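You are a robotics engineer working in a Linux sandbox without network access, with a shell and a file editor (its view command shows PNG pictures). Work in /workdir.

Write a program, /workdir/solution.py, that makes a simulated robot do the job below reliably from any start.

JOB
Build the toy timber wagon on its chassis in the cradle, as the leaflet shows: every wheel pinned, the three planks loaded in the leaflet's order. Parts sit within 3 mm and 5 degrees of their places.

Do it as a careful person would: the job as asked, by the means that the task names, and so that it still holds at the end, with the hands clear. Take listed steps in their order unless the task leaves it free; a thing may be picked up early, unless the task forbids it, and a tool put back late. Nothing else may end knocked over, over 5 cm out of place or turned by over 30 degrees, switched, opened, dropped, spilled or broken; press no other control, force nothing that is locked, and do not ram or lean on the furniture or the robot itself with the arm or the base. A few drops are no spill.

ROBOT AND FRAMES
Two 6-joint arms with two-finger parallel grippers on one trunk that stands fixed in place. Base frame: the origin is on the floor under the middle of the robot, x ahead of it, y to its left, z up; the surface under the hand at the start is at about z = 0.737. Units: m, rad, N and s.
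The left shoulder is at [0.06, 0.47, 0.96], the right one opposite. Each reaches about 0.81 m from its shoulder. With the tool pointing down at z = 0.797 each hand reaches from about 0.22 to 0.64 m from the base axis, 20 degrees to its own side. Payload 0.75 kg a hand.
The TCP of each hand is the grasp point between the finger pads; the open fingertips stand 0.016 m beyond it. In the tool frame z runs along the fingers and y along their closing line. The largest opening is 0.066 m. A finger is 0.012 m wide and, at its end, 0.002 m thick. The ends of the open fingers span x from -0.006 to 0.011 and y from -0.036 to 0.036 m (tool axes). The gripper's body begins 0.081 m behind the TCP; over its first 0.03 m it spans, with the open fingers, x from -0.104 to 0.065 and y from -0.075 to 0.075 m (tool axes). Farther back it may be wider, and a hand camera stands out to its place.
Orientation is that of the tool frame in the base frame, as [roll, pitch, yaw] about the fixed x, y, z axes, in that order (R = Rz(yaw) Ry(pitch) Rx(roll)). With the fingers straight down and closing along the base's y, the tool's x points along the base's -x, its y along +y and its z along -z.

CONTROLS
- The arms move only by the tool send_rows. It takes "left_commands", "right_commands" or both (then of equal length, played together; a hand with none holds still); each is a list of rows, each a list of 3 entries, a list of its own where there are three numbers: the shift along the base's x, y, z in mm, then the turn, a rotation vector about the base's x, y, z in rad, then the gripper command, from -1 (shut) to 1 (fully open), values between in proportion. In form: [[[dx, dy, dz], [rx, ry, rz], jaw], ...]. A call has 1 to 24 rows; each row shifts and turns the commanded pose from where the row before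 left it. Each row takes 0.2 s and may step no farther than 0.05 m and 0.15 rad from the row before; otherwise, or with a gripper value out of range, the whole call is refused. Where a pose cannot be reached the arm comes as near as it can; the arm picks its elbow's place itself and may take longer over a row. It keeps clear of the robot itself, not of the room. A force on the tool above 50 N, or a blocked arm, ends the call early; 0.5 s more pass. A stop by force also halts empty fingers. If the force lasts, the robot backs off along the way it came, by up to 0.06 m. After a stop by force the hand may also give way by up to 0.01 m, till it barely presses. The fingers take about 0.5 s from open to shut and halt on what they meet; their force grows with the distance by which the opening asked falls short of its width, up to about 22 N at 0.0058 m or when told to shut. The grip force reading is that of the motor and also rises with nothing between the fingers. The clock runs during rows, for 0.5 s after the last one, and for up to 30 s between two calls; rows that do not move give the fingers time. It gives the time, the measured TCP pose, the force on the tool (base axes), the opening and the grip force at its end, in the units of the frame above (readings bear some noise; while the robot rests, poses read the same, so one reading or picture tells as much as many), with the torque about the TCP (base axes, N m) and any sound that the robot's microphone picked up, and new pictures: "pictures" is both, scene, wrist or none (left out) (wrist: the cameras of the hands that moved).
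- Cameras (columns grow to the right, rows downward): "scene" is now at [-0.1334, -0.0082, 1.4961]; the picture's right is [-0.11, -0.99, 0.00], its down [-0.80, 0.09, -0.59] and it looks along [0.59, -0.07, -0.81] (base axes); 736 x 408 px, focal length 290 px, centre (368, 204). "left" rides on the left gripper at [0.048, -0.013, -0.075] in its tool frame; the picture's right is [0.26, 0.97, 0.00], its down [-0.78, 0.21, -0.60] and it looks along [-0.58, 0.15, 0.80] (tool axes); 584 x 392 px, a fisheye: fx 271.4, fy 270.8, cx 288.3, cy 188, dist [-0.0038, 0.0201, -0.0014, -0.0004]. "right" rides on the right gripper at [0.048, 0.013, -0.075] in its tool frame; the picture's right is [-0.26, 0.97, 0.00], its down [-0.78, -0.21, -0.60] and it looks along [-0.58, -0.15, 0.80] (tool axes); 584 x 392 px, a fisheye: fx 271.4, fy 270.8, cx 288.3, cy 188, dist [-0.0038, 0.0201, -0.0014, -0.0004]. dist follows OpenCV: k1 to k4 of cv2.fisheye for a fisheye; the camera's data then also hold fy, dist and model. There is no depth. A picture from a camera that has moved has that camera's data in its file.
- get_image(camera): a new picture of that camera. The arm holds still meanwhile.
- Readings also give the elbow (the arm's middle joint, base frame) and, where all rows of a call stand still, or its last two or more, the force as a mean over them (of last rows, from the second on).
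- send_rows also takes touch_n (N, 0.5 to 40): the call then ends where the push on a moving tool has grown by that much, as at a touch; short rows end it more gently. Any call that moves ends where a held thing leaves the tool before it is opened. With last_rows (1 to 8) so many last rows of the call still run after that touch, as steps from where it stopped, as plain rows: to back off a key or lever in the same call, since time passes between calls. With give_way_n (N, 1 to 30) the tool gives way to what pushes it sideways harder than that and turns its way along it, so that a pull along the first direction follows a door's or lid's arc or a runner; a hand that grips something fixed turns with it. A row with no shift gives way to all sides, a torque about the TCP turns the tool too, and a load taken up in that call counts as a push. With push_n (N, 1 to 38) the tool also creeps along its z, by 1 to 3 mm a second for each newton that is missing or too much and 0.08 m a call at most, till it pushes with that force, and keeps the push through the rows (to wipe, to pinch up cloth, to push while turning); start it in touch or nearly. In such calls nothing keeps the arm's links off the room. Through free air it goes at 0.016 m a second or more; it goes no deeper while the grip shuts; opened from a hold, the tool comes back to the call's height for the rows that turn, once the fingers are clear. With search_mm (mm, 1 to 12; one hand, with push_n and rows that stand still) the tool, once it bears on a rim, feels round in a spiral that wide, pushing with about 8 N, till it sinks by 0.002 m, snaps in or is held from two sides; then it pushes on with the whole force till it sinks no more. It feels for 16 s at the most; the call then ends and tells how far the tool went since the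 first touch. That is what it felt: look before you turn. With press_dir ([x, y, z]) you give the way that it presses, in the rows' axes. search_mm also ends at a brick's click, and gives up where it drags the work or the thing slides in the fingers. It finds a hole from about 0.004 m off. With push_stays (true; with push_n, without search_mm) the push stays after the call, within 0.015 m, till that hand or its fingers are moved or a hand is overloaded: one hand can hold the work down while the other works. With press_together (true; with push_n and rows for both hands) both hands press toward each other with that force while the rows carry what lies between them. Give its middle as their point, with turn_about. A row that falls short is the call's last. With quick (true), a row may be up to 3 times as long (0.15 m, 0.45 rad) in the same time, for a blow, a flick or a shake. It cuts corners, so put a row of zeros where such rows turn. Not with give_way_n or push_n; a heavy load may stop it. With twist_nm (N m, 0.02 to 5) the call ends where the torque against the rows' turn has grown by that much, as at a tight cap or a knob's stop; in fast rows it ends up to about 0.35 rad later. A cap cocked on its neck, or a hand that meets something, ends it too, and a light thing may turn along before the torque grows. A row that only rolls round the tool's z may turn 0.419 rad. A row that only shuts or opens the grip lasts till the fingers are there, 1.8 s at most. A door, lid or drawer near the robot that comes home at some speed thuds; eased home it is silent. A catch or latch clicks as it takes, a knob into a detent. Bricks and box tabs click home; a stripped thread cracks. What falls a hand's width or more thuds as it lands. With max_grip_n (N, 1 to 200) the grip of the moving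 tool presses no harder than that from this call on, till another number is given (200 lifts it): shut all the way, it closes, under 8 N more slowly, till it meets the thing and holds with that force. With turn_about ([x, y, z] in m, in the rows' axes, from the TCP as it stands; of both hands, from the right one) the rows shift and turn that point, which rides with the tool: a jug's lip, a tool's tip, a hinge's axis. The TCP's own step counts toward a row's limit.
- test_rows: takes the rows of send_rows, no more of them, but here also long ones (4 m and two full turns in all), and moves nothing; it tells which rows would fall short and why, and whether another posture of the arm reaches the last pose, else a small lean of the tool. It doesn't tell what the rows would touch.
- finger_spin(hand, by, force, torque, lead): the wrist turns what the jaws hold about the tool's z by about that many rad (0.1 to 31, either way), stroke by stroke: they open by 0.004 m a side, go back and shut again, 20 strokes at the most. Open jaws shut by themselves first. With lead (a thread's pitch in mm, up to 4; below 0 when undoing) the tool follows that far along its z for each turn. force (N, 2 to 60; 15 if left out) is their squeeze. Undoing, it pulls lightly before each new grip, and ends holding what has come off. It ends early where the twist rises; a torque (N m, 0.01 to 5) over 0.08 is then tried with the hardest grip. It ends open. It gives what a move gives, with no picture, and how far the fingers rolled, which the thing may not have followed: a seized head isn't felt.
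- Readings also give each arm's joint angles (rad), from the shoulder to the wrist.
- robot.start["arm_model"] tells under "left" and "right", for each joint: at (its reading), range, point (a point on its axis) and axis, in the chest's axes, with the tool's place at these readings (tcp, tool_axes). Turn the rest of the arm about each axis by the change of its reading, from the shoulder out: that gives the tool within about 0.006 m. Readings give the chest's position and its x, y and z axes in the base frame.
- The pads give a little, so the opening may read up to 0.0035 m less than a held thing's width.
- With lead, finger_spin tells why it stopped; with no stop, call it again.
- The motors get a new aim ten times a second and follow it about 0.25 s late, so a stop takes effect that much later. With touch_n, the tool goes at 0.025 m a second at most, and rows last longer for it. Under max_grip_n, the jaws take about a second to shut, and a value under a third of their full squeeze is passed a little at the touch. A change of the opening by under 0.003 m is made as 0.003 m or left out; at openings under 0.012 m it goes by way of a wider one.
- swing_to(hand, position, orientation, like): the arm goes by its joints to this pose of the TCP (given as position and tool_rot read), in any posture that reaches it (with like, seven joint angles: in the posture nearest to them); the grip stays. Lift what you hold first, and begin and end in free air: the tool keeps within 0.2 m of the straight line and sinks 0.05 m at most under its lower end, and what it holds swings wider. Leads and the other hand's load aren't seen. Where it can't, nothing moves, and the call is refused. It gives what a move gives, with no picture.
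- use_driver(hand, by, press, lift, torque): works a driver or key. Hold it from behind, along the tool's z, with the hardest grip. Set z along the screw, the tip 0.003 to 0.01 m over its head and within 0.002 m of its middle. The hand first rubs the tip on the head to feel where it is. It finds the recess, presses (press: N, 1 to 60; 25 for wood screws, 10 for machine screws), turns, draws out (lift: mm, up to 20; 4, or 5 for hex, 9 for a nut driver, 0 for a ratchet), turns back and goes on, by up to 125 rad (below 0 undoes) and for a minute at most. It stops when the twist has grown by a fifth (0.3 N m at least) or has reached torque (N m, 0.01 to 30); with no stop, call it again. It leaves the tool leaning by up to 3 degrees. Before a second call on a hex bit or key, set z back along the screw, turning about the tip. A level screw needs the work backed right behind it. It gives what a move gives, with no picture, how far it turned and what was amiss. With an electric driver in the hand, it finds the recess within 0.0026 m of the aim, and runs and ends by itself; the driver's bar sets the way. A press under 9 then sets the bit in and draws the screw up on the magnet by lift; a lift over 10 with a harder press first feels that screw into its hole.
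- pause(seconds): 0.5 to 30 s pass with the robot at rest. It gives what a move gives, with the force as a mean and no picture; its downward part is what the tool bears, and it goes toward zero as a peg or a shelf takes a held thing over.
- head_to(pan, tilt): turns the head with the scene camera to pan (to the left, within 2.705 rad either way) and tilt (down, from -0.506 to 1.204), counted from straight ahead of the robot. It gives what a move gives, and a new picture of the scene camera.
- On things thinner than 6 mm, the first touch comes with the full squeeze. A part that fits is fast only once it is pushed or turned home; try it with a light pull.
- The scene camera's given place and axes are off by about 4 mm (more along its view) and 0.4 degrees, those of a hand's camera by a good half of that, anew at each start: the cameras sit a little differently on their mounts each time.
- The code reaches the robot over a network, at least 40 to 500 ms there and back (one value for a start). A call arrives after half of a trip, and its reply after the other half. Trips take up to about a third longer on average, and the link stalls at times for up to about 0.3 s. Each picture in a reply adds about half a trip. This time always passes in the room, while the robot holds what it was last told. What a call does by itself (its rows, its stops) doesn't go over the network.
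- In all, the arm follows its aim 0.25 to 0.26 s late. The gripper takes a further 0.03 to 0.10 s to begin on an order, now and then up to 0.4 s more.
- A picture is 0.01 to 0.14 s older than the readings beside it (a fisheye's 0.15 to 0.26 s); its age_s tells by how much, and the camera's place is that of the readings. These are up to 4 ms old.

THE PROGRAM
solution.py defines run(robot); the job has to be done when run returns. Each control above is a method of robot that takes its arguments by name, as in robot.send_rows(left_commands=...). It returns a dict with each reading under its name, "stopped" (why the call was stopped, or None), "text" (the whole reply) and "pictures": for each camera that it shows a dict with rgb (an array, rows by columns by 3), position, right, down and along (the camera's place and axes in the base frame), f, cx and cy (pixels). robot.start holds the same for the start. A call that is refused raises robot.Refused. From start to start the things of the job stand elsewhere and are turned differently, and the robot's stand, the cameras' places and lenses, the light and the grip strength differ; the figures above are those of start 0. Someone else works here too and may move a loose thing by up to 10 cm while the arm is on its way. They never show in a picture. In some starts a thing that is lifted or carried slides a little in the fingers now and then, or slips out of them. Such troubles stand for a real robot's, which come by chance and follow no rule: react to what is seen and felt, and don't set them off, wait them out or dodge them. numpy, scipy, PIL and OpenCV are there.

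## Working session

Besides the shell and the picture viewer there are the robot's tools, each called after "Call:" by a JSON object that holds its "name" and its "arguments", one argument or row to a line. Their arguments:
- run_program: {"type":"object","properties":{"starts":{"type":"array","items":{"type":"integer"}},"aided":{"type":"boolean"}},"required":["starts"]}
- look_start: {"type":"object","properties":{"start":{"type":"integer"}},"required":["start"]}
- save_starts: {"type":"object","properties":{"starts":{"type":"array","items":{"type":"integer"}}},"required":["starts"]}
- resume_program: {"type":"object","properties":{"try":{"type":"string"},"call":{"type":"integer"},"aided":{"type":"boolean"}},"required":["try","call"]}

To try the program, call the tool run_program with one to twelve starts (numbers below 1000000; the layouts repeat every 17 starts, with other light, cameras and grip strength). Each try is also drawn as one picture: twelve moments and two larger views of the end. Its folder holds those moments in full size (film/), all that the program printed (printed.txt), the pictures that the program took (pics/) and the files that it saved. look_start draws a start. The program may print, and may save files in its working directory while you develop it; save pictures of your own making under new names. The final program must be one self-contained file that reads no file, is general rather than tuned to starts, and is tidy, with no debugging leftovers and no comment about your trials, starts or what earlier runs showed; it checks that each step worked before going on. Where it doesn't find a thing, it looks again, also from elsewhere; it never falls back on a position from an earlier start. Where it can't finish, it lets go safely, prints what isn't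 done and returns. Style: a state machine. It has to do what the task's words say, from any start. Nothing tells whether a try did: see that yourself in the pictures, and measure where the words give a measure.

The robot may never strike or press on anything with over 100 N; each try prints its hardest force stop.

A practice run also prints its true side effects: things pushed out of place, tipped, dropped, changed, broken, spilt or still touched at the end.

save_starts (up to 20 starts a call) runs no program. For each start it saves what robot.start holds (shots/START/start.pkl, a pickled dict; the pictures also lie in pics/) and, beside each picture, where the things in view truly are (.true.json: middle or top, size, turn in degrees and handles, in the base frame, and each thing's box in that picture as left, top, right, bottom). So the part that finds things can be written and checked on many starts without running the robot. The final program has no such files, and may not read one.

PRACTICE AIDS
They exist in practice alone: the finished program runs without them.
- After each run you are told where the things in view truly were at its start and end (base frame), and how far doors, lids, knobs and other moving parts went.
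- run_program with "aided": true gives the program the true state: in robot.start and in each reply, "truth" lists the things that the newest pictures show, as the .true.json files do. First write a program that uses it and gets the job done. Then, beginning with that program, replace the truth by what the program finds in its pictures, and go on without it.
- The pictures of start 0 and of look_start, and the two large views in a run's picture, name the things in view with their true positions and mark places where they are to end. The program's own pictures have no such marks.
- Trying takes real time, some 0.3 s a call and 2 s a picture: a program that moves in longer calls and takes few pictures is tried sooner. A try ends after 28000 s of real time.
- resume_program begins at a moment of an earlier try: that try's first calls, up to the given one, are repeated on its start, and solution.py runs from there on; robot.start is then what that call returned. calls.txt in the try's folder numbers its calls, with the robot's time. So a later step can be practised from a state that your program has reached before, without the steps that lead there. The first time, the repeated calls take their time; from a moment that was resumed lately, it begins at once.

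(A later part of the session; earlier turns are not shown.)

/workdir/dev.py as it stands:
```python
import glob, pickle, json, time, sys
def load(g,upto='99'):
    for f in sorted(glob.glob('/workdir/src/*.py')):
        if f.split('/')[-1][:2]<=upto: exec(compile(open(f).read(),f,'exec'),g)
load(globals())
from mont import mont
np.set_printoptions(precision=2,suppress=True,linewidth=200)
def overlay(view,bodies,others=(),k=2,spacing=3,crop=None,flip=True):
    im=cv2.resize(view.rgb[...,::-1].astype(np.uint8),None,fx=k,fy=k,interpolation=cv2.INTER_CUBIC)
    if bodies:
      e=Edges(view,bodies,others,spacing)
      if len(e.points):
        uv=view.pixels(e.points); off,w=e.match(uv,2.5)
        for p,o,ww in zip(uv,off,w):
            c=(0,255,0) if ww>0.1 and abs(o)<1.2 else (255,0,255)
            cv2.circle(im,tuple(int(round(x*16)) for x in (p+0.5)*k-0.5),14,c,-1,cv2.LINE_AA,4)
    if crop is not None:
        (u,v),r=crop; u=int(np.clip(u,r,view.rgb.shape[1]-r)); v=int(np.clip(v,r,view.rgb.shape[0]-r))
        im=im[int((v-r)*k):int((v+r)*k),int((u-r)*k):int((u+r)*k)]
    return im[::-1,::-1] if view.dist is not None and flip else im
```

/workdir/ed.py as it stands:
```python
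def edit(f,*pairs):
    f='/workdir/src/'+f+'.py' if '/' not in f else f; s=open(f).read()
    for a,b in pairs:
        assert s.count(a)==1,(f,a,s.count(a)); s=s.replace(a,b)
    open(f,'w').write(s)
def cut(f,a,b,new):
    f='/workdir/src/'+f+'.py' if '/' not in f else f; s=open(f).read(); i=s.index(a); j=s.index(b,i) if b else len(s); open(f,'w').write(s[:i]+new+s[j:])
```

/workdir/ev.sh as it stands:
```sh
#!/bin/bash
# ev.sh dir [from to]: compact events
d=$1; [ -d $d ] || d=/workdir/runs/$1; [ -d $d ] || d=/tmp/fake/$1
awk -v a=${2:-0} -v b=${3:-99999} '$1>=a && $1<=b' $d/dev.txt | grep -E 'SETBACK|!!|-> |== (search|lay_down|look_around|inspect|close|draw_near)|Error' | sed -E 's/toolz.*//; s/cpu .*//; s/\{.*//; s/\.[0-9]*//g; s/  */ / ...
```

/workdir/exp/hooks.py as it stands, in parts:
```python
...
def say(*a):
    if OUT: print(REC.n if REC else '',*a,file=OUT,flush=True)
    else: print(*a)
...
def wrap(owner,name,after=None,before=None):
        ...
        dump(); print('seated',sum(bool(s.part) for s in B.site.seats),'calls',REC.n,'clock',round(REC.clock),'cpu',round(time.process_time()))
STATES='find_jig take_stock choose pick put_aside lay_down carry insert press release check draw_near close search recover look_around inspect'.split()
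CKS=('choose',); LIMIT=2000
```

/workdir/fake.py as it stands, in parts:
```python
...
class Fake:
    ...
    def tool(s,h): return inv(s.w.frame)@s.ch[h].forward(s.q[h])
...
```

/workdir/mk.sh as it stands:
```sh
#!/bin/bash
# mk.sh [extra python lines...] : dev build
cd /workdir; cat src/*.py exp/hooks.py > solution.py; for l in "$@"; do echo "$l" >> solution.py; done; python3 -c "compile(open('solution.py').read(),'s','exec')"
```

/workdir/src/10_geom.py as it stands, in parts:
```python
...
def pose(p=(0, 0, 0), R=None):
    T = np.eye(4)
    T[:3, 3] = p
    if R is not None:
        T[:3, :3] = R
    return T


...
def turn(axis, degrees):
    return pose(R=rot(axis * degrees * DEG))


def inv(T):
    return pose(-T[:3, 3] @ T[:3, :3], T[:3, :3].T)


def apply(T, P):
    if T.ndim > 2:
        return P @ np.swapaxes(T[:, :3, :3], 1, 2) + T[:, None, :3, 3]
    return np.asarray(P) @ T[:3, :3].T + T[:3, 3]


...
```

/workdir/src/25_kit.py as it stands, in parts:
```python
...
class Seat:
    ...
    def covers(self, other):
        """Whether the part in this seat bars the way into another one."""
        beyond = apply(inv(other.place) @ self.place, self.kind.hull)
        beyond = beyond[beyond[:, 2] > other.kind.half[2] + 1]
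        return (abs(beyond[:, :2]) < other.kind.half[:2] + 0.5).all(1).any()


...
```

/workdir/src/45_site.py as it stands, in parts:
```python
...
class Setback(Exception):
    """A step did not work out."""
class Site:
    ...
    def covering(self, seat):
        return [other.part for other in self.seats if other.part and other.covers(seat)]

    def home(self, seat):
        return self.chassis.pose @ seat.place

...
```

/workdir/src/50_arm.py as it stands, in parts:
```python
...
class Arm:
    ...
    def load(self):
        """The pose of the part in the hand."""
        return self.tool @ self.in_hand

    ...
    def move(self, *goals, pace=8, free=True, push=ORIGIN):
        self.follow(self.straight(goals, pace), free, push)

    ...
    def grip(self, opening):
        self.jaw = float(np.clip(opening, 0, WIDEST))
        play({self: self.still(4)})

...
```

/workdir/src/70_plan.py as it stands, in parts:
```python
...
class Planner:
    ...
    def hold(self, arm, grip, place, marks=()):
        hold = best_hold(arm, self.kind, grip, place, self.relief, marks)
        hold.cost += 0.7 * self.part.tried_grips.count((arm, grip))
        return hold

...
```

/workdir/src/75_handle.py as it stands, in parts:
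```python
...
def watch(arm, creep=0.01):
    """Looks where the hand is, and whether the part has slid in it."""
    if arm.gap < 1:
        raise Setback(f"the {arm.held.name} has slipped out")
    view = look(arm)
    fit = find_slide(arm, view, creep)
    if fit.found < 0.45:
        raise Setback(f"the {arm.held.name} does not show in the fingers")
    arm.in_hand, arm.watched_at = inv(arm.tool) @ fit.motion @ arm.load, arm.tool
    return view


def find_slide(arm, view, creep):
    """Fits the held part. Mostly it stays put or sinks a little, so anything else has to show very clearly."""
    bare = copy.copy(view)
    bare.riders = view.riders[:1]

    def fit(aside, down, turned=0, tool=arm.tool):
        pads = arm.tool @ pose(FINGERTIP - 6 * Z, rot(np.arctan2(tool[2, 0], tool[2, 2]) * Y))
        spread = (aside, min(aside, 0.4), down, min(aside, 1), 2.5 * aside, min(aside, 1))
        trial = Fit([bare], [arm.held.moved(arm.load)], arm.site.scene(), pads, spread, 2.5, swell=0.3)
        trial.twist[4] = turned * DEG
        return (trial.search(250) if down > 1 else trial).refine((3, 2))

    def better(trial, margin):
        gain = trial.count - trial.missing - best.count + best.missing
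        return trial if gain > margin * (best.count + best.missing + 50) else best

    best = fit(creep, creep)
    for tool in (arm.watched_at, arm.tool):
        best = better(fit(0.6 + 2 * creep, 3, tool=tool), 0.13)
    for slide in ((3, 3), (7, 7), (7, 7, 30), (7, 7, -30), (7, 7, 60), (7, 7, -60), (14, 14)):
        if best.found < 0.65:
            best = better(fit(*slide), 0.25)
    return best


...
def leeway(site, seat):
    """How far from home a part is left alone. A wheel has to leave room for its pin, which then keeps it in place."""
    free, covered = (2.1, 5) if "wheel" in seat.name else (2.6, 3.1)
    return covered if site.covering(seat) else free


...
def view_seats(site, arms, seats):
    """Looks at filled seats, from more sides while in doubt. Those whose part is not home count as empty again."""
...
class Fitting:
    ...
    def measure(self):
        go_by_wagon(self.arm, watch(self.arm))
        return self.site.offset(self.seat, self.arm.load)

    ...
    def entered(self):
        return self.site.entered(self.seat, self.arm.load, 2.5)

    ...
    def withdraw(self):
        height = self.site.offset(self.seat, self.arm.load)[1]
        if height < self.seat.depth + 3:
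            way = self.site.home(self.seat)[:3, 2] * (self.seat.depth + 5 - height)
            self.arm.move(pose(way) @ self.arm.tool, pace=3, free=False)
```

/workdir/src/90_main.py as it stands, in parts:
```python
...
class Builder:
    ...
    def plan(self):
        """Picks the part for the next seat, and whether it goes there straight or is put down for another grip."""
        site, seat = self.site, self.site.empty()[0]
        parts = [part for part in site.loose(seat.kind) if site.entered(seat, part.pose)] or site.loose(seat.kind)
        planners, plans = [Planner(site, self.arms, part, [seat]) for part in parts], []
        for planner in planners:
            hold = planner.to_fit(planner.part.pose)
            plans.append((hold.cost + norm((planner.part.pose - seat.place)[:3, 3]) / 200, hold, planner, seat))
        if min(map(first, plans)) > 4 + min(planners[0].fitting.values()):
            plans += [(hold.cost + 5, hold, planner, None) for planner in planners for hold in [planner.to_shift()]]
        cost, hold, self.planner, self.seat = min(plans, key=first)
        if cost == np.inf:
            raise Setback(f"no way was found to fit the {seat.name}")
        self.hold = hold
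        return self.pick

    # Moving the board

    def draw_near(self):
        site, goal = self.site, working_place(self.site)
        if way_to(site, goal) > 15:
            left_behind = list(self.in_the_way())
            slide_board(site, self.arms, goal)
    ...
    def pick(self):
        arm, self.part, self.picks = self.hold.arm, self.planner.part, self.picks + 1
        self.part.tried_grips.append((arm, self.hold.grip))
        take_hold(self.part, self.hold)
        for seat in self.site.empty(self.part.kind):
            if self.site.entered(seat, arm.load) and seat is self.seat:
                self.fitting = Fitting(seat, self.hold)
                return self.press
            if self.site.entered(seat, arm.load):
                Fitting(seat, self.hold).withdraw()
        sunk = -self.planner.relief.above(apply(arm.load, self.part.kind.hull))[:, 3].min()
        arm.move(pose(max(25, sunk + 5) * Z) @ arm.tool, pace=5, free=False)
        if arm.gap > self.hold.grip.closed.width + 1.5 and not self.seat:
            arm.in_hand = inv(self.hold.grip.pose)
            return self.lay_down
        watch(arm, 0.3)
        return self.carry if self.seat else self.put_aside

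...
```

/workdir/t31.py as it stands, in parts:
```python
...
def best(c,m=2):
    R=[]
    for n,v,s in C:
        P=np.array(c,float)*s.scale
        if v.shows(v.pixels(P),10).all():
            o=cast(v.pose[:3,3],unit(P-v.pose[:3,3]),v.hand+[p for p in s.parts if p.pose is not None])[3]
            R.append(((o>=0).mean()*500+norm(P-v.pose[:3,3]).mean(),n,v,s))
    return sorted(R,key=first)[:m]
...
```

View /workdir/v/a.png

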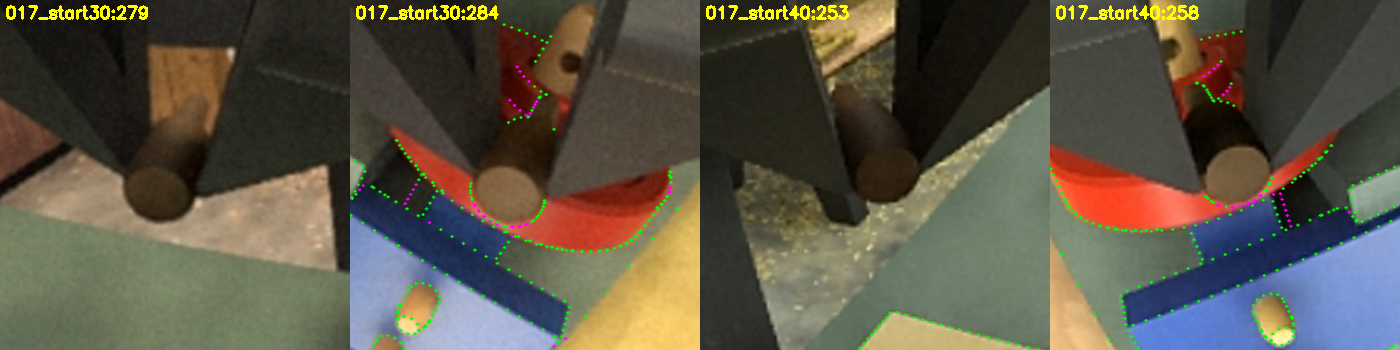

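```bash
cd /workdir && grep -l '^287 .*off \[ 0.6  0.6  5.3' runs/017_*/dev.txt; grep -l '^385 .*off \[ 0.1 -1.1  3.3' runs/017_*/dev.txt; cat > t45.py <<'EOF'
from lg import *
for d in sorted(glob.glob('data/logs/%s*'%sys.argv[1])):
    L=pickle.load(open(d+'/log.pkl','rb')); S={}
    for l in L:
        T=l['truth'] or []; c=[t for t in T if 'chassis' in t['name'] and 'centre' in t]
        if not c: continue
        y0=apply(inv(l['frame']),np.array(c[0]['centre'])*1000)[1]
        for t in T:
            if 'wheel' in t['name'] and 'centre' in t:
                p=apply(inv(l['frame']),np.array(t['centre'])*1000); y=p[1]-y0
                if abs(y)<66: S.setdefault(t['name'][0]+'RL'[int(y>0)],[]).append((l['n'],abs(y)-56.5*l['scale']))
    print(d[-2:],end=' ')
    for k,v in S.items():
        v=np.array(v); print(k,[round(float(x[:,1].mean()),1) for x in np.array_split(v,5)],end=' ')
        if d.endswith('40') and k[0]=='s': print([(int(a),round(float(b))) for a,b in v[:40:2]])
    print()
EOF
python3 t45.py 017
```

```text
runs/017_start40/dev.txt
runs/017_start40/dev.txt
16 sL [-0.5, -0.5, -0.4, nan, nan] sR [-0.4, -0.4, 0.3, nan, nan] lR [-2.6, -2.6, -1.5, nan, nan] lL [0.7, nan, nan, nan, nan] 
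18 sR [0.3, 0.8, 0.8, 0.9, 1.0] sL [-1.0, -1.0, -1.0, -0.1, 0.0] lR [-0.2, -0.2, -0.2, -0.4, -0.5] lL [0.1, 0.1, 0.4, 0.4, -0.1] 
22 sR [-0.5, -0.6, -0.5, -0.4, -0.6] sL [0.1, 0.6, 0.7, 1.4, 1.4] lR [-1.1, -1.5, -0.9, -0.0, 0.4] lL [-0.1, 0.4, -0.3, -0.6, -0.6] 
28 sR [0.3, -0.1, 0.3, 0.9, 1.2] sL [-0.4, -0.4, -0.9, -1.4, -1.4] lR [-0.5, -0.5, -0.5, -0.5, -0.5] 
30 
34 sR [0.6, 0.6, 0.1, 0.8, 0.3] sL [-0.3, 0.5, 0.5, -0.3, 0.3] lR [-0.3, 0.5, 0.2, -0.3, 0.2] lL [-0.7, -0.7, -0.2, -0.2, -0.4] 
36 sL [0.3, 0.3, 0.3, 1.3, 1.6] sR [0.5, 0.6, -0.6, -0.6, -1.2] lR [-0.2, -0.2, 0.3, -0.2, 0.6] lL [-1.3, -1.3, -1.3, -0.2, -0.2] 
40 sR [0.2, 0.7, 1.3, 1.1, 1.8] [(175, 0), (181, 0), (192, 1), (200, 1), (206, 1), (215, 1), (224, 1), (232, 1), (237, 1), (300, 2), (306, 2), (324, 2), (332, 0), (337, 2), (372, 2), (436, 2), (444, 2)]
sL [-0.1, -0.9, 1.3, 2.6, 2.0] [(192, 0), (200, 0), (206, 0), (215, -1), (224, -1), (232, -1), (237, 0), (300, 2), (306, 2), (324, 2), (332, 3), (337, 2), (372, 2), (436, 2), (444, 2)]
lR [-0.3, 0.5, 0.4, -1.0, 0.1] lL [-0.3, 0.2, 0.6, 0.3, 0.6] 
46 
49 sL [-1.3, -0.8, -0.3, -0.3, 0.2] sR [0.4, 0.4, -0.6, 0.4, -0.1] lR [-1.1, -1.1, -0.0, -0.0, -0.3] lL [-0.8, -0.8, -0.8, -0.6, -0.6] /workdir/t45.py:14: RuntimeWarning: Mean of empty slice.
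  v=np.array(v); print(k,[round(float(x[:,1].mean()),1) for x in np.array_split(v,5)],end=' ')
numpy/_core/_methods.py:144: RuntimeWarning: invalid value encountered in scalar divide
  ret = ret.dtype.type(ret / rcount)
```

```bash
cd /workdir && cat > e.py <<'EOF'
from ed import *
edit('75_handle',('''    if fit.found < 0.45:
        raise Setback(f"the {arm.held.name} does not show''','''    if fit.found < 0.45 and fit.missing > 8:
        raise Setback(f"the {arm.held.name} does not show'''),('        if best.found < 0.65:\n','        if best.found < 0.65 and best.missing > 8:\n'),
('self.arm.load, 2.5)','self.arm.load, 2.5 if self.seat.kind.round else 4)'),('(2.1, 5) if','(1.7, 5) if'))
edit('90_main',('''                return self.press
        raise Setback(f"the {self.seat.name} does not go in")''','''                return self.press
            self.fitting.withdraw()
            self.fitting.measure()
        raise Setback(f"the {self.seat.name} does not go in")'''),('''        self.hold = hold
        return self.pick
''','''        self.hold = hold
        return self.review if self.seat else self.pick

    def review(self):
        """Makes sure that what the next part will cover is still home. A wheel without its pin creeps outward."""
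        below = [seat for seat in self.site.seats if self.seat.covers(seat) and not self.site.covering(seat)]
        view_seats(self.site, self.arms, below)
        return self.pick if all(seat.part for seat in below) else self.choose
'''))
edit('/workdir/exp/hooks.py',('press release check','press release check review'))
EOF
python3 e.py; grep -h 'held thing' data/logs/01[345]*/dev.txt | grep SETBACK | cut -c1-60; for f in $(grep -l 'held thing' data/logs/*/dev.txt); do d=$(dirname $f); echo $d; W=70 ./ev.sh $d | grep -B2 -A3 '## stopped.*held' | grep -e '->' ; done
```

```text
553 ## SETBACK stopped in row 8 (left hand): the held thing 
291 ## SETBACK stopped in row 7 (left hand): the held thing 
393 ## SETBACK stopped in row 24 (left hand): the held thing
data/logs/014_start2
543 reddish plank [102 258 13] -> reddish plank L c0 g13
577 reddish plank [102 245 13] -> reddish plank L c0 g15
data/logs/015_start28
282 large wheel [0 199 36] -> rear L wheel L c0 g0
306 large wheel [-2 199 37] -> rear L wheel L c1 g0
325 pin [95 -229 5] -> rear R pin R c0 g4
data/logs/015_start30
381 small wheel [-43 -57 30] -> None L c2 g0
data/logs/017_start30
488 dark plank [-49 288 13] -> dark plank L c0 g7
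507 dark plank [-51 290 13] -> dark plank L c1 g9
527 pale plank [-49 366 14] -> pale plank L c0 g13
```

```bash
cd /workdir && cat > exp/drops.py <<'EOF'
TODO=None
def inject(b):
    global TODO,R2
    if TODO is None:
        R2=np.random.default_rng(int(b.site.scale*1e5)); TODO=['stake',str(R2.choice(['small wheel','large wheel'])),str(R2.choice(['bolster','bolster','linchpin','pale plank','stake']))]
    arm=b.hold.arm
    if b.part.name in TODO and R2.random()<.7:
        TODO.remove(b.part.name); d=np.r_[R2.uniform(-20,20,2),R2.uniform(0,25)]
        arm.move(pose(d)@arm.tool@turn(X,R2.uniform(-20,20)*(1+(b.part.name=='bolster'))),free=False); arm.grip(arm.gap+15); arm.move(pose(10*Z)@arm.tool,free=False); arm.grip(0); raise Setback('INJECT drop '+b.part.name)
wrap(Builder,'carry',before=inject)
PULL=[1]
def pullout(b):
    if b.seat.name=='front left wheel' and PULL and PULL.pop() and R2.random()<.5: say('!! INJECT pull'); b.hold.arm.move(b.fitting.tool(5),pace=2,free=False)
wrap(Builder,'release',before=pullout)
EOF
./mk.sh "LIMIT=2800" "$(cat exp/drops.py)"; (timeout 570 python3 fake.py 2 7 2>&1 | tail -7 & timeout 570 python3 fake.py 6 8 2>&1 | tail -7; wait)
```

```text
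Setback: INJECT drop small wheel
Setback: INJECT drop bolster
Setback: INJECT drop stake
Not done: front right stake, dark plank, pale plank, reddish plank
seated 13 calls 710 clock 1512 cpu 228
['6', '8'] FAKE seated 13 board 5.0 240s
Setback: the rear right wheel is not home
Setback: the rear right wheel is not home
Setback: the rear right wheel is not home
Setback: the rear right wheel is not home
Not done: rear right wheel, rear left wheel, rear right linchpin, front right linchpin, rear left linchpin, front left linchpin, rear bolster, front bolster, rear left stake, rear right stake, front left stake, front right stake, dark plank, pale plank, reddish plank
seated 2 calls 1018 clock 2234 cpu 296
['2', '7'] FAKE seated 2 board 6.0 309s
```

```bash
cd /workdir && ./ev.sh 6_8 440 | head -14; ./ev.sh 2_7 | head -14; n=$(grep -m1 'not home' /tmp/fake/2_7/dev.txt | cut -d' ' -f1); awk -v a=$((n-24)) -v b=$n '$1>=a && $1<=b' /tmp/fake/2_7/dev.txt | grep -v 'mv\|==' | sed 's/  */ /g' | cut -c1-140
```

```text
464 stake [19 -327 39] -> rear L stake R c1 g3
477 ## INJECT drop stake
479 == search clock 1016 
525 == search clock 1116 
576 stake [-24 -327 39] -> rear L stake R c1 g3
597 stake [-67 -327 39] -> rear R stake R c1 g7
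623 stake [-110 -328 39] -> front L stake R c0 g2
644 == search clock 1359 
686 == close clock 1453 
68 == draw_near clock 159 
109 bolster [-4 123 9] -> None L c0 g5
130 small wheel [-95 -196 28] -> front R wheel R c0 g0
145 ## INJECT drop small wheel
147 == search clock 335 
153 small wheel [-98 -154 28] -> front R wheel R c1 g0
173 small wheel [-95 196 28] -> front L wheel L c0 g0
194 !! INJECT pull
206 ## the front L wheel is not home
206 small wheel [-36 58 30] -> front L wheel R c0 g0
220 large wheel [-0 -196 36] -> rear R wheel R c0 g0
249 ## the rear R wheel is not home
249 == search clock 551 
261 large wheel [36 -66 36] -> None R c2 g5
185 watch 0.96/467 0.99/141 0.99/142 0.99/142 fix [-0.1 -0.1 -0.1] inhand [ 0.1 0. -0.1 -0.1 0.1 -0. ] gap 12.4 F [0. 0. 0.]
189 watch 0.98/952 1.00/147 1.00/148 1.00/148 fix [ 0. -0.1 0. ] inhand [ 0.1 0. -0.1 -0.1 0.1 -0. ] gap 12.4 F [0. 0. 0.]
189 off [ 0.1 -22. 50.3 0. 0. -0. ] depth 44.5 0.97/397
192 watch 0.96/747 1.00/147 1.00/148 1.00/148 fix [-0. -0.2 0. ] inhand [ 0.1 0. -0.1 -0.1 0.1 -0. ] gap 12.4 F [0. 0. 0.]
192 off [ 0.6 -0. 36.2 0. -0.1 0. ] depth 44.5 0.99/397
194 watch 0.99/764 1.00/129 1.00/130 1.00/130 fix [-0. -0.1 0. ] inhand [ 0.1 0. -0.1 -0.1 0. -0. ] gap 12.4 F [0. 0. 0.]
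194 off [-1. -0.3 -0.9 -0.1 0.1 -0. ] depth 44.5 0.99/381
194 !! INJECT pull
198 seat front left wheel 1 0.99/169 4.5 [-0. 0. 4.5 0.1 0. -0. ] True 
202 look_at [-36.3 88.6 30.6] 0.97/1272
202 seat front left wheel 1 1.00/193 4.6 [ 0. 0. 4.6 0.2 -0.1 -0. ] True 
204 look_at [-36.4 88.6 30.6] 0.98/1237
204 seat front left wheel 2 1.00/385 4.5 [-0. 0. 4.5 0.2 -0.1 -0. ] True 
206 look_at [-36.3 88.6 30.6] 0.98/1173
206 seat front left wheel 3 1.00/550 4.5 [-0. 0. 4.5 0.1 -0.1 -0. ] True 
206 ## SETBACK the front left wheel is not home
206 small wheel [-36.3 58.6 30.6] -> front left wheel right cost 0.88 grip 0 risk 0 open 26 toolz [ 6.2 0. -7.9]
```

```bash
cd /workdir && ls && wc -l src/*.py && ls /tmp/fake runs 2>/dev/null
```

```text
bm.py
data
dev.py
e.py
ed.py
ev.sh
exp
fake.py
fd.py
lay.py
lg.py
mb.py
mc.py
mk.sh
mont.py
old
pics
rs.py
runs
shots
show.sh
solution.py
src
start0
sv.py
t11.py
t12.py
t13.py
t14.py
t15.py
t16.py
t17.py
t18.py
t19.py
t20.py
t21.py
t22.py
t23.py
t24.py
t25.py
t26.py
t27.py
t28.py
t29.py
t30.py
t31.py
t32.py
t33.py
t34.py
t35.py
t36.py
t37.py
t38.py
t39.py
t40.py
t41.py
t42.py
t43.py
t44.py
t45.py
tr.py
v
wb.py
    18 src/00_head.py
   182 src/10_geom.py
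    90 src/20_model.py
   192 src/25_kit.py
   225 src/30_vision.py
    80 src/40_kin.py
    93 src/45_site.py
   224 src/50_arm.py
   121 src/60_survey.py
   157 src/65_find.py
   104 src/67_look.py
   137 src/70_plan.py
   214 src/75_handle.py
    76 src/80_board.py
   267 src/90_main.py
  2180 total
/tmp/fake:
11_6
13_4
1_5
2_7
3_3
5_2
6_8
7_1

runs:
017_start16
017_start18
017_start22
017_start28
017_start30
017_start34
017_start36
017_start40
017_start46
017_start49
```

```bash
cd /workdir && cat src/90_main.py
```

```text
# ---------------------------------------------------------------- the state machine

class Builder:
    """Each state is a method that does one step, checks it, and returns the next state."""
    PATIENCE, MOST_PICKS, MOST_SEARCHES = 12, 70, 3

    def __init__(self, robot):
        self.robot, self.site = robot, Site(pose((500, 0, BOARD_LEVEL)), USUAL_SCALE)
        self.arms = right, left = [Arm(robot, side, self.site) for side in ("right", "left")]
        right.other, left.other = left, right
        self.seat = self.part = self.hold = self.planner = self.fitting = None
        self.surveyed = self.drawn = self.closing = False
        self.setbacks = self.picks = self.inspections = 0
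        self.state = self.find_jig

    def run(self):
        while self.state:
            try:
                self.state = self.state()
            except (Setback, self.robot.Refused) as trouble:
                print("Setback:", trouble)
                self.setbacks += 1
                self.state = self.recover if self.setbacks < self.PATIENCE + 5 else self.report

    # Finding things

    def find_jig(self):
        for arm in self.arms:
            arm.swing(arm.chain.forward(arm.parked))
            arm.rest()
        rough = rough_site(View(self.robot.get_image(camera="scene")["pictures"]["scene"]))
        for pan in (0, 0.35, -0.35):
            rough = rough or rough_site(View(self.robot.head_to(pan=pan, tilt=0.9)["pictures"]["scene"]))
        if not rough:
            raise Setback("the jig is not in sight")
        self.site.set_up(rough.frame, rough.scale)
        return self.take_stock

    def take_stock(self):
        views = survey(self.site, self.arms)
        track_wagon(self.site, views)
        check_stands(self.site, views)
        self.surveyed = True
        Search(self.site, self.arms).scan(views)
        return self.choose

    def search(self):
        Search(self.site, self.arms).tour(self.part)
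        return self.choose

    # Deciding what comes next

    def choose(self):
        site, self.hold, self.fitting = self.site, None, None
        if not site.empty():
            return self.inspect
        seat = site.empty()[0]
        for part in site.loose(seat.kind):
            if site.entered(seat, part.pose) and surely_home(site, seat, max(site.offset(seat, part.pose))):
                part.sit(seat)
                return self.choose
        for self.part in site.lost():
            needed = self.part.kind is seat.kind and not site.loose(seat.kind)
            if self.part.searches < self.MOST_SEARCHES - (not needed):
                return self.search
        if not site.loose(seat.kind) or self.picks > self.MOST_PICKS:
            return self.close
        if site.covering(seat):
            return self.shift(site.covering(seat)[-1]) or self.close
        for part in self.in_the_way():
            if self.shift(part):
                return self.pick
        return self.plan if self.drawn else self.draw_near

    def shift(self, part):
        """Plans to move a part out of the way. Gives the state that begins it, or None if there is no way."""
        part.unseat()
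        planner = Planner(self.site, self.arms, part, self.site.empty(part.kind))
        hold = planner.to_shift()
        if hold.cost == np.inf:
            return None
        self.planner, self.hold, self.seat = planner, hold, None
        return self.pick

    def in_the_way(self):
        """The loose parts that would not ride on the board or, once it is near, lie where a wheel has to pass."""
        site, relief = self.site, Relief(lanes(self.site), 4, (0,))
        for part in site.loose():
            hull = apply(part.pose, part.kind.hull)
            begun = any(site.entered(seat, part.pose) for seat in site.empty(part.kind))
            if (relief.above(hull).min() < 0 and not begun) if self.drawn else hull[:, 2].min() < -4:
                yield part

    def plan(self):
        """Picks the part for the next seat, and whether it goes there straight or is put down for another grip."""
        site, seat = self.site, self.site.empty()[0]
        parts = [part for part in site.loose(seat.kind) if site.entered(seat, part.pose)] or site.loose(seat.kind)
        planners, plans = [Planner(site, self.arms, part, [seat]) for part in parts], []
        for planner in planners:
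            hold = planner.to_fit(planner.part.pose)
            plans.append((hold.cost + norm((planner.part.pose - seat.place)[:3, 3]) / 200, hold, planner, seat))
        if min(map(first, plans)) > 4 + min(planners[0].fitting.values()):
            plans += [(hold.cost + 5, hold, planner, None) for planner in planners for hold in [planner.to_shift()]]
        cost, hold, self.planner, self.seat = min(plans, key=first)
        if cost == np.inf:
            raise Setback(f"no way was found to fit the {seat.name}")
        self.hold = hold
        return self.review if self.seat else self.pick

    def review(self):
        """Makes sure that what the next part will cover is still home. A wheel without its pin creeps outward."""
        below = [seat for seat in self.site.seats if self.seat.covers(seat) and not self.site.covering(seat)]
        view_seats(self.site, self.arms, below)
        return self.pick if all(seat.part for seat in below) else self.choose

    # Moving the board

    def draw_near(self):
        site, goal = self.site, working_place(self.site)
        if way_to(site, goal) > 15:
            left_behind = list(self.in_the_way())
            slide_board(site, self.arms, goal)
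            for part in left_behind:
                part.pose = inv(site.frame) @ site.first_frame @ part.pose
            recheck(site, self.arms, [part for part in site.loose() if not part.kind.berths])
        self.drawn = True
        return self.choose

    def close(self):
        """Puts the board back where it was and takes the hands away."""
        self.closing, self.hold = True, None
        if way_to(self.site, self.site.first_frame) > 15:
            slide_board(self.site, self.arms, self.site.first_frame)
        for arm in self.arms:
            arm.rest()
        return self.report

    # Moving a part

    def pick(self):
        arm, self.part, self.picks = self.hold.arm, self.planner.part, self.picks + 1
        self.part.tried_grips.append((arm, self.hold.grip))
        take_hold(self.part, self.hold)
        for seat in self.site.empty(self.part.kind):
            if self.site.entered(seat, arm.load) and seat is self.seat:
                self.fitting = Fitting(seat, self.hold)
                return self.press
            if self.site.entered(seat, arm.load):
                Fitting(seat, self.hold).withdraw()
        sunk = -self.planner.relief.above(apply(arm.load, self.part.kind.hull))[:, 3].min()
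        arm.move(pose(max(25, sunk + 5) * Z) @ arm.tool, pace=5, free=False)
        if arm.gap > self.hold.grip.closed.width + 1.5 and not self.seat:
            arm.in_hand = inv(self.hold.grip.pose)
            return self.lay_down
        watch(arm, 0.3)
        return self.carry if self.seat else self.put_aside

    def present_grip(self):
        grip = copy.copy(self.hold.grip)
        grip.pose = inv(self.hold.arm.in_hand)
        return grip

    def put_aside(self):
        hold = self.planner.to_put_down(self.hold.arm, self.present_grip())
        if hold.cost == np.inf:
            return self.lay_down
        put_down(hold)
        return self.choose

    def lay_down(self):
        """Lowers a part that sits badly in the fingers onto a free spot and lets it find its own rest."""
        arm, part = self.hold.arm, self.part
        places = [level(spot, yaw * DEG) @ turn(Y, 180 - tilt) @ arm.in_hand for _, spot in free_spots(self.site, part)
                  for yaw in range(-90, 91, 30) for tilt in (0, 20, 40)]
        tools = np.array([pose((1 - apply(place, part.kind.hull)[:, 2].min()) * Z) @ place for place in places])
        tools = tools @ inv(arm.in_hand)
        tools[:, 2, 3] = np.maximum(tools[:, 2, 3], FINGERTIP[2] + 2)
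        tool = tools[(arm.strain(tools) + np.arange(len(tools)) / 20).argmin()]
        arm.travel(pose(40 * Z) @ tool)
        arm.move(tool, pace=4, free=False)
        let_go(arm, arm.gap + 14)
        part.lose(part.pose)
        return self.choose

    def carry(self):
        hold = self.planner.at_seat(self.hold.arm, self.present_grip(), self.seat)
        if hold.cost == np.inf:
            return self.put_aside
        fitting = Fitting(self.seat, hold)
        fitting.approach()
        self.fitting = fitting
        return self.insert

    def insert(self):
        for circle, nearer in ((0.6, 0), (1.2, 0), (1.2, 1.8), (1.2, -1.8)):
            if self.fitting.enter(circle, nearer):
                return self.press
            self.fitting.withdraw()
            self.fitting.measure()
        raise Setback(f"the {self.seat.name} does not go in")

    def press(self):
        height = self.fitting.hover() if "plank" in self.seat.name else self.fitting.drive_home()
        if height > 0.4 * self.seat.depth:
            raise Setback(f"the {self.seat.name} is stuck on its way")
        return self.release

    def release(self):
        let_go(self.hold.arm, self.fitting.opening)
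        return self.check

    # Checking and recovering

    def check(self):
        """Sees whether the part that has just left the hand sits in its seat."""
        arm, part = self.hold.arm, self.part
        view = go_by_wagon(arm, look(arm, part))
        part.sit(self.seat)
        if not surely_home(self.site, self.seat, check_seat(self.site, [view], self.seat, part)):
            view_seats(self.site, self.arms, [self.seat])
        if not part.seat:
            raise Setback(f"the {self.seat.name} is not home")
        self.setbacks = 0
        return self.choose

    def inspect(self):
        self.inspections += 1
        view_seats(self.site, self.arms, self.site.seats)
        return self.choose if self.site.empty() and self.inspections < 3 else self.close

    def recover(self):
        """After a setback: tries again with what is still in a hand, or else frees the hands and looks afresh."""
        fitting, self.fitting = self.fitting, None
        for arm in self.arms:
            if arm.held and arm.gap > 1 and self.setbacks < self.PATIENCE + 2:
                if fitting:
                    fitting.withdraw()
                steps = [self.carry] * bool(self.seat) + [self.put_aside] * (not self.hold.grip.risk) + [self.lay_down]
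                return self.lay_down if self.setbacks >= self.PATIENCE else steps[(self.setbacks - 1) % len(steps)]
            if arm.held and self.seat and norm((arm.load - self.seat.place)[:3, 3]) < self.seat.depth + 40:
                let_go(arm, arm.gap + 8)
                return self.check
            if arm.held:
                arm.held.lose(arm.load)
                arm.held = None
            if arm.jaw == 0:
                let_go(arm, arm.gap + 12)
        if self.closing or self.setbacks >= self.PATIENCE:
            return self.close
        if not self.surveyed:
            return self.find_jig
        return self.look_around if self.setbacks % 2 == 0 else self.choose

    def look_around(self):
        recheck(self.site, self.arms, self.site.loose())
        view_seats(self.site, self.arms, [seat for seat in self.site.seats if seat.part])
        return self.choose

    def report(self):
        undone = [seat.name for seat in self.site.empty()]
        print("Not done: " + ", ".join(undone) if undone else "The wagon is built.")


def run(robot):
    Builder(robot).run()
```

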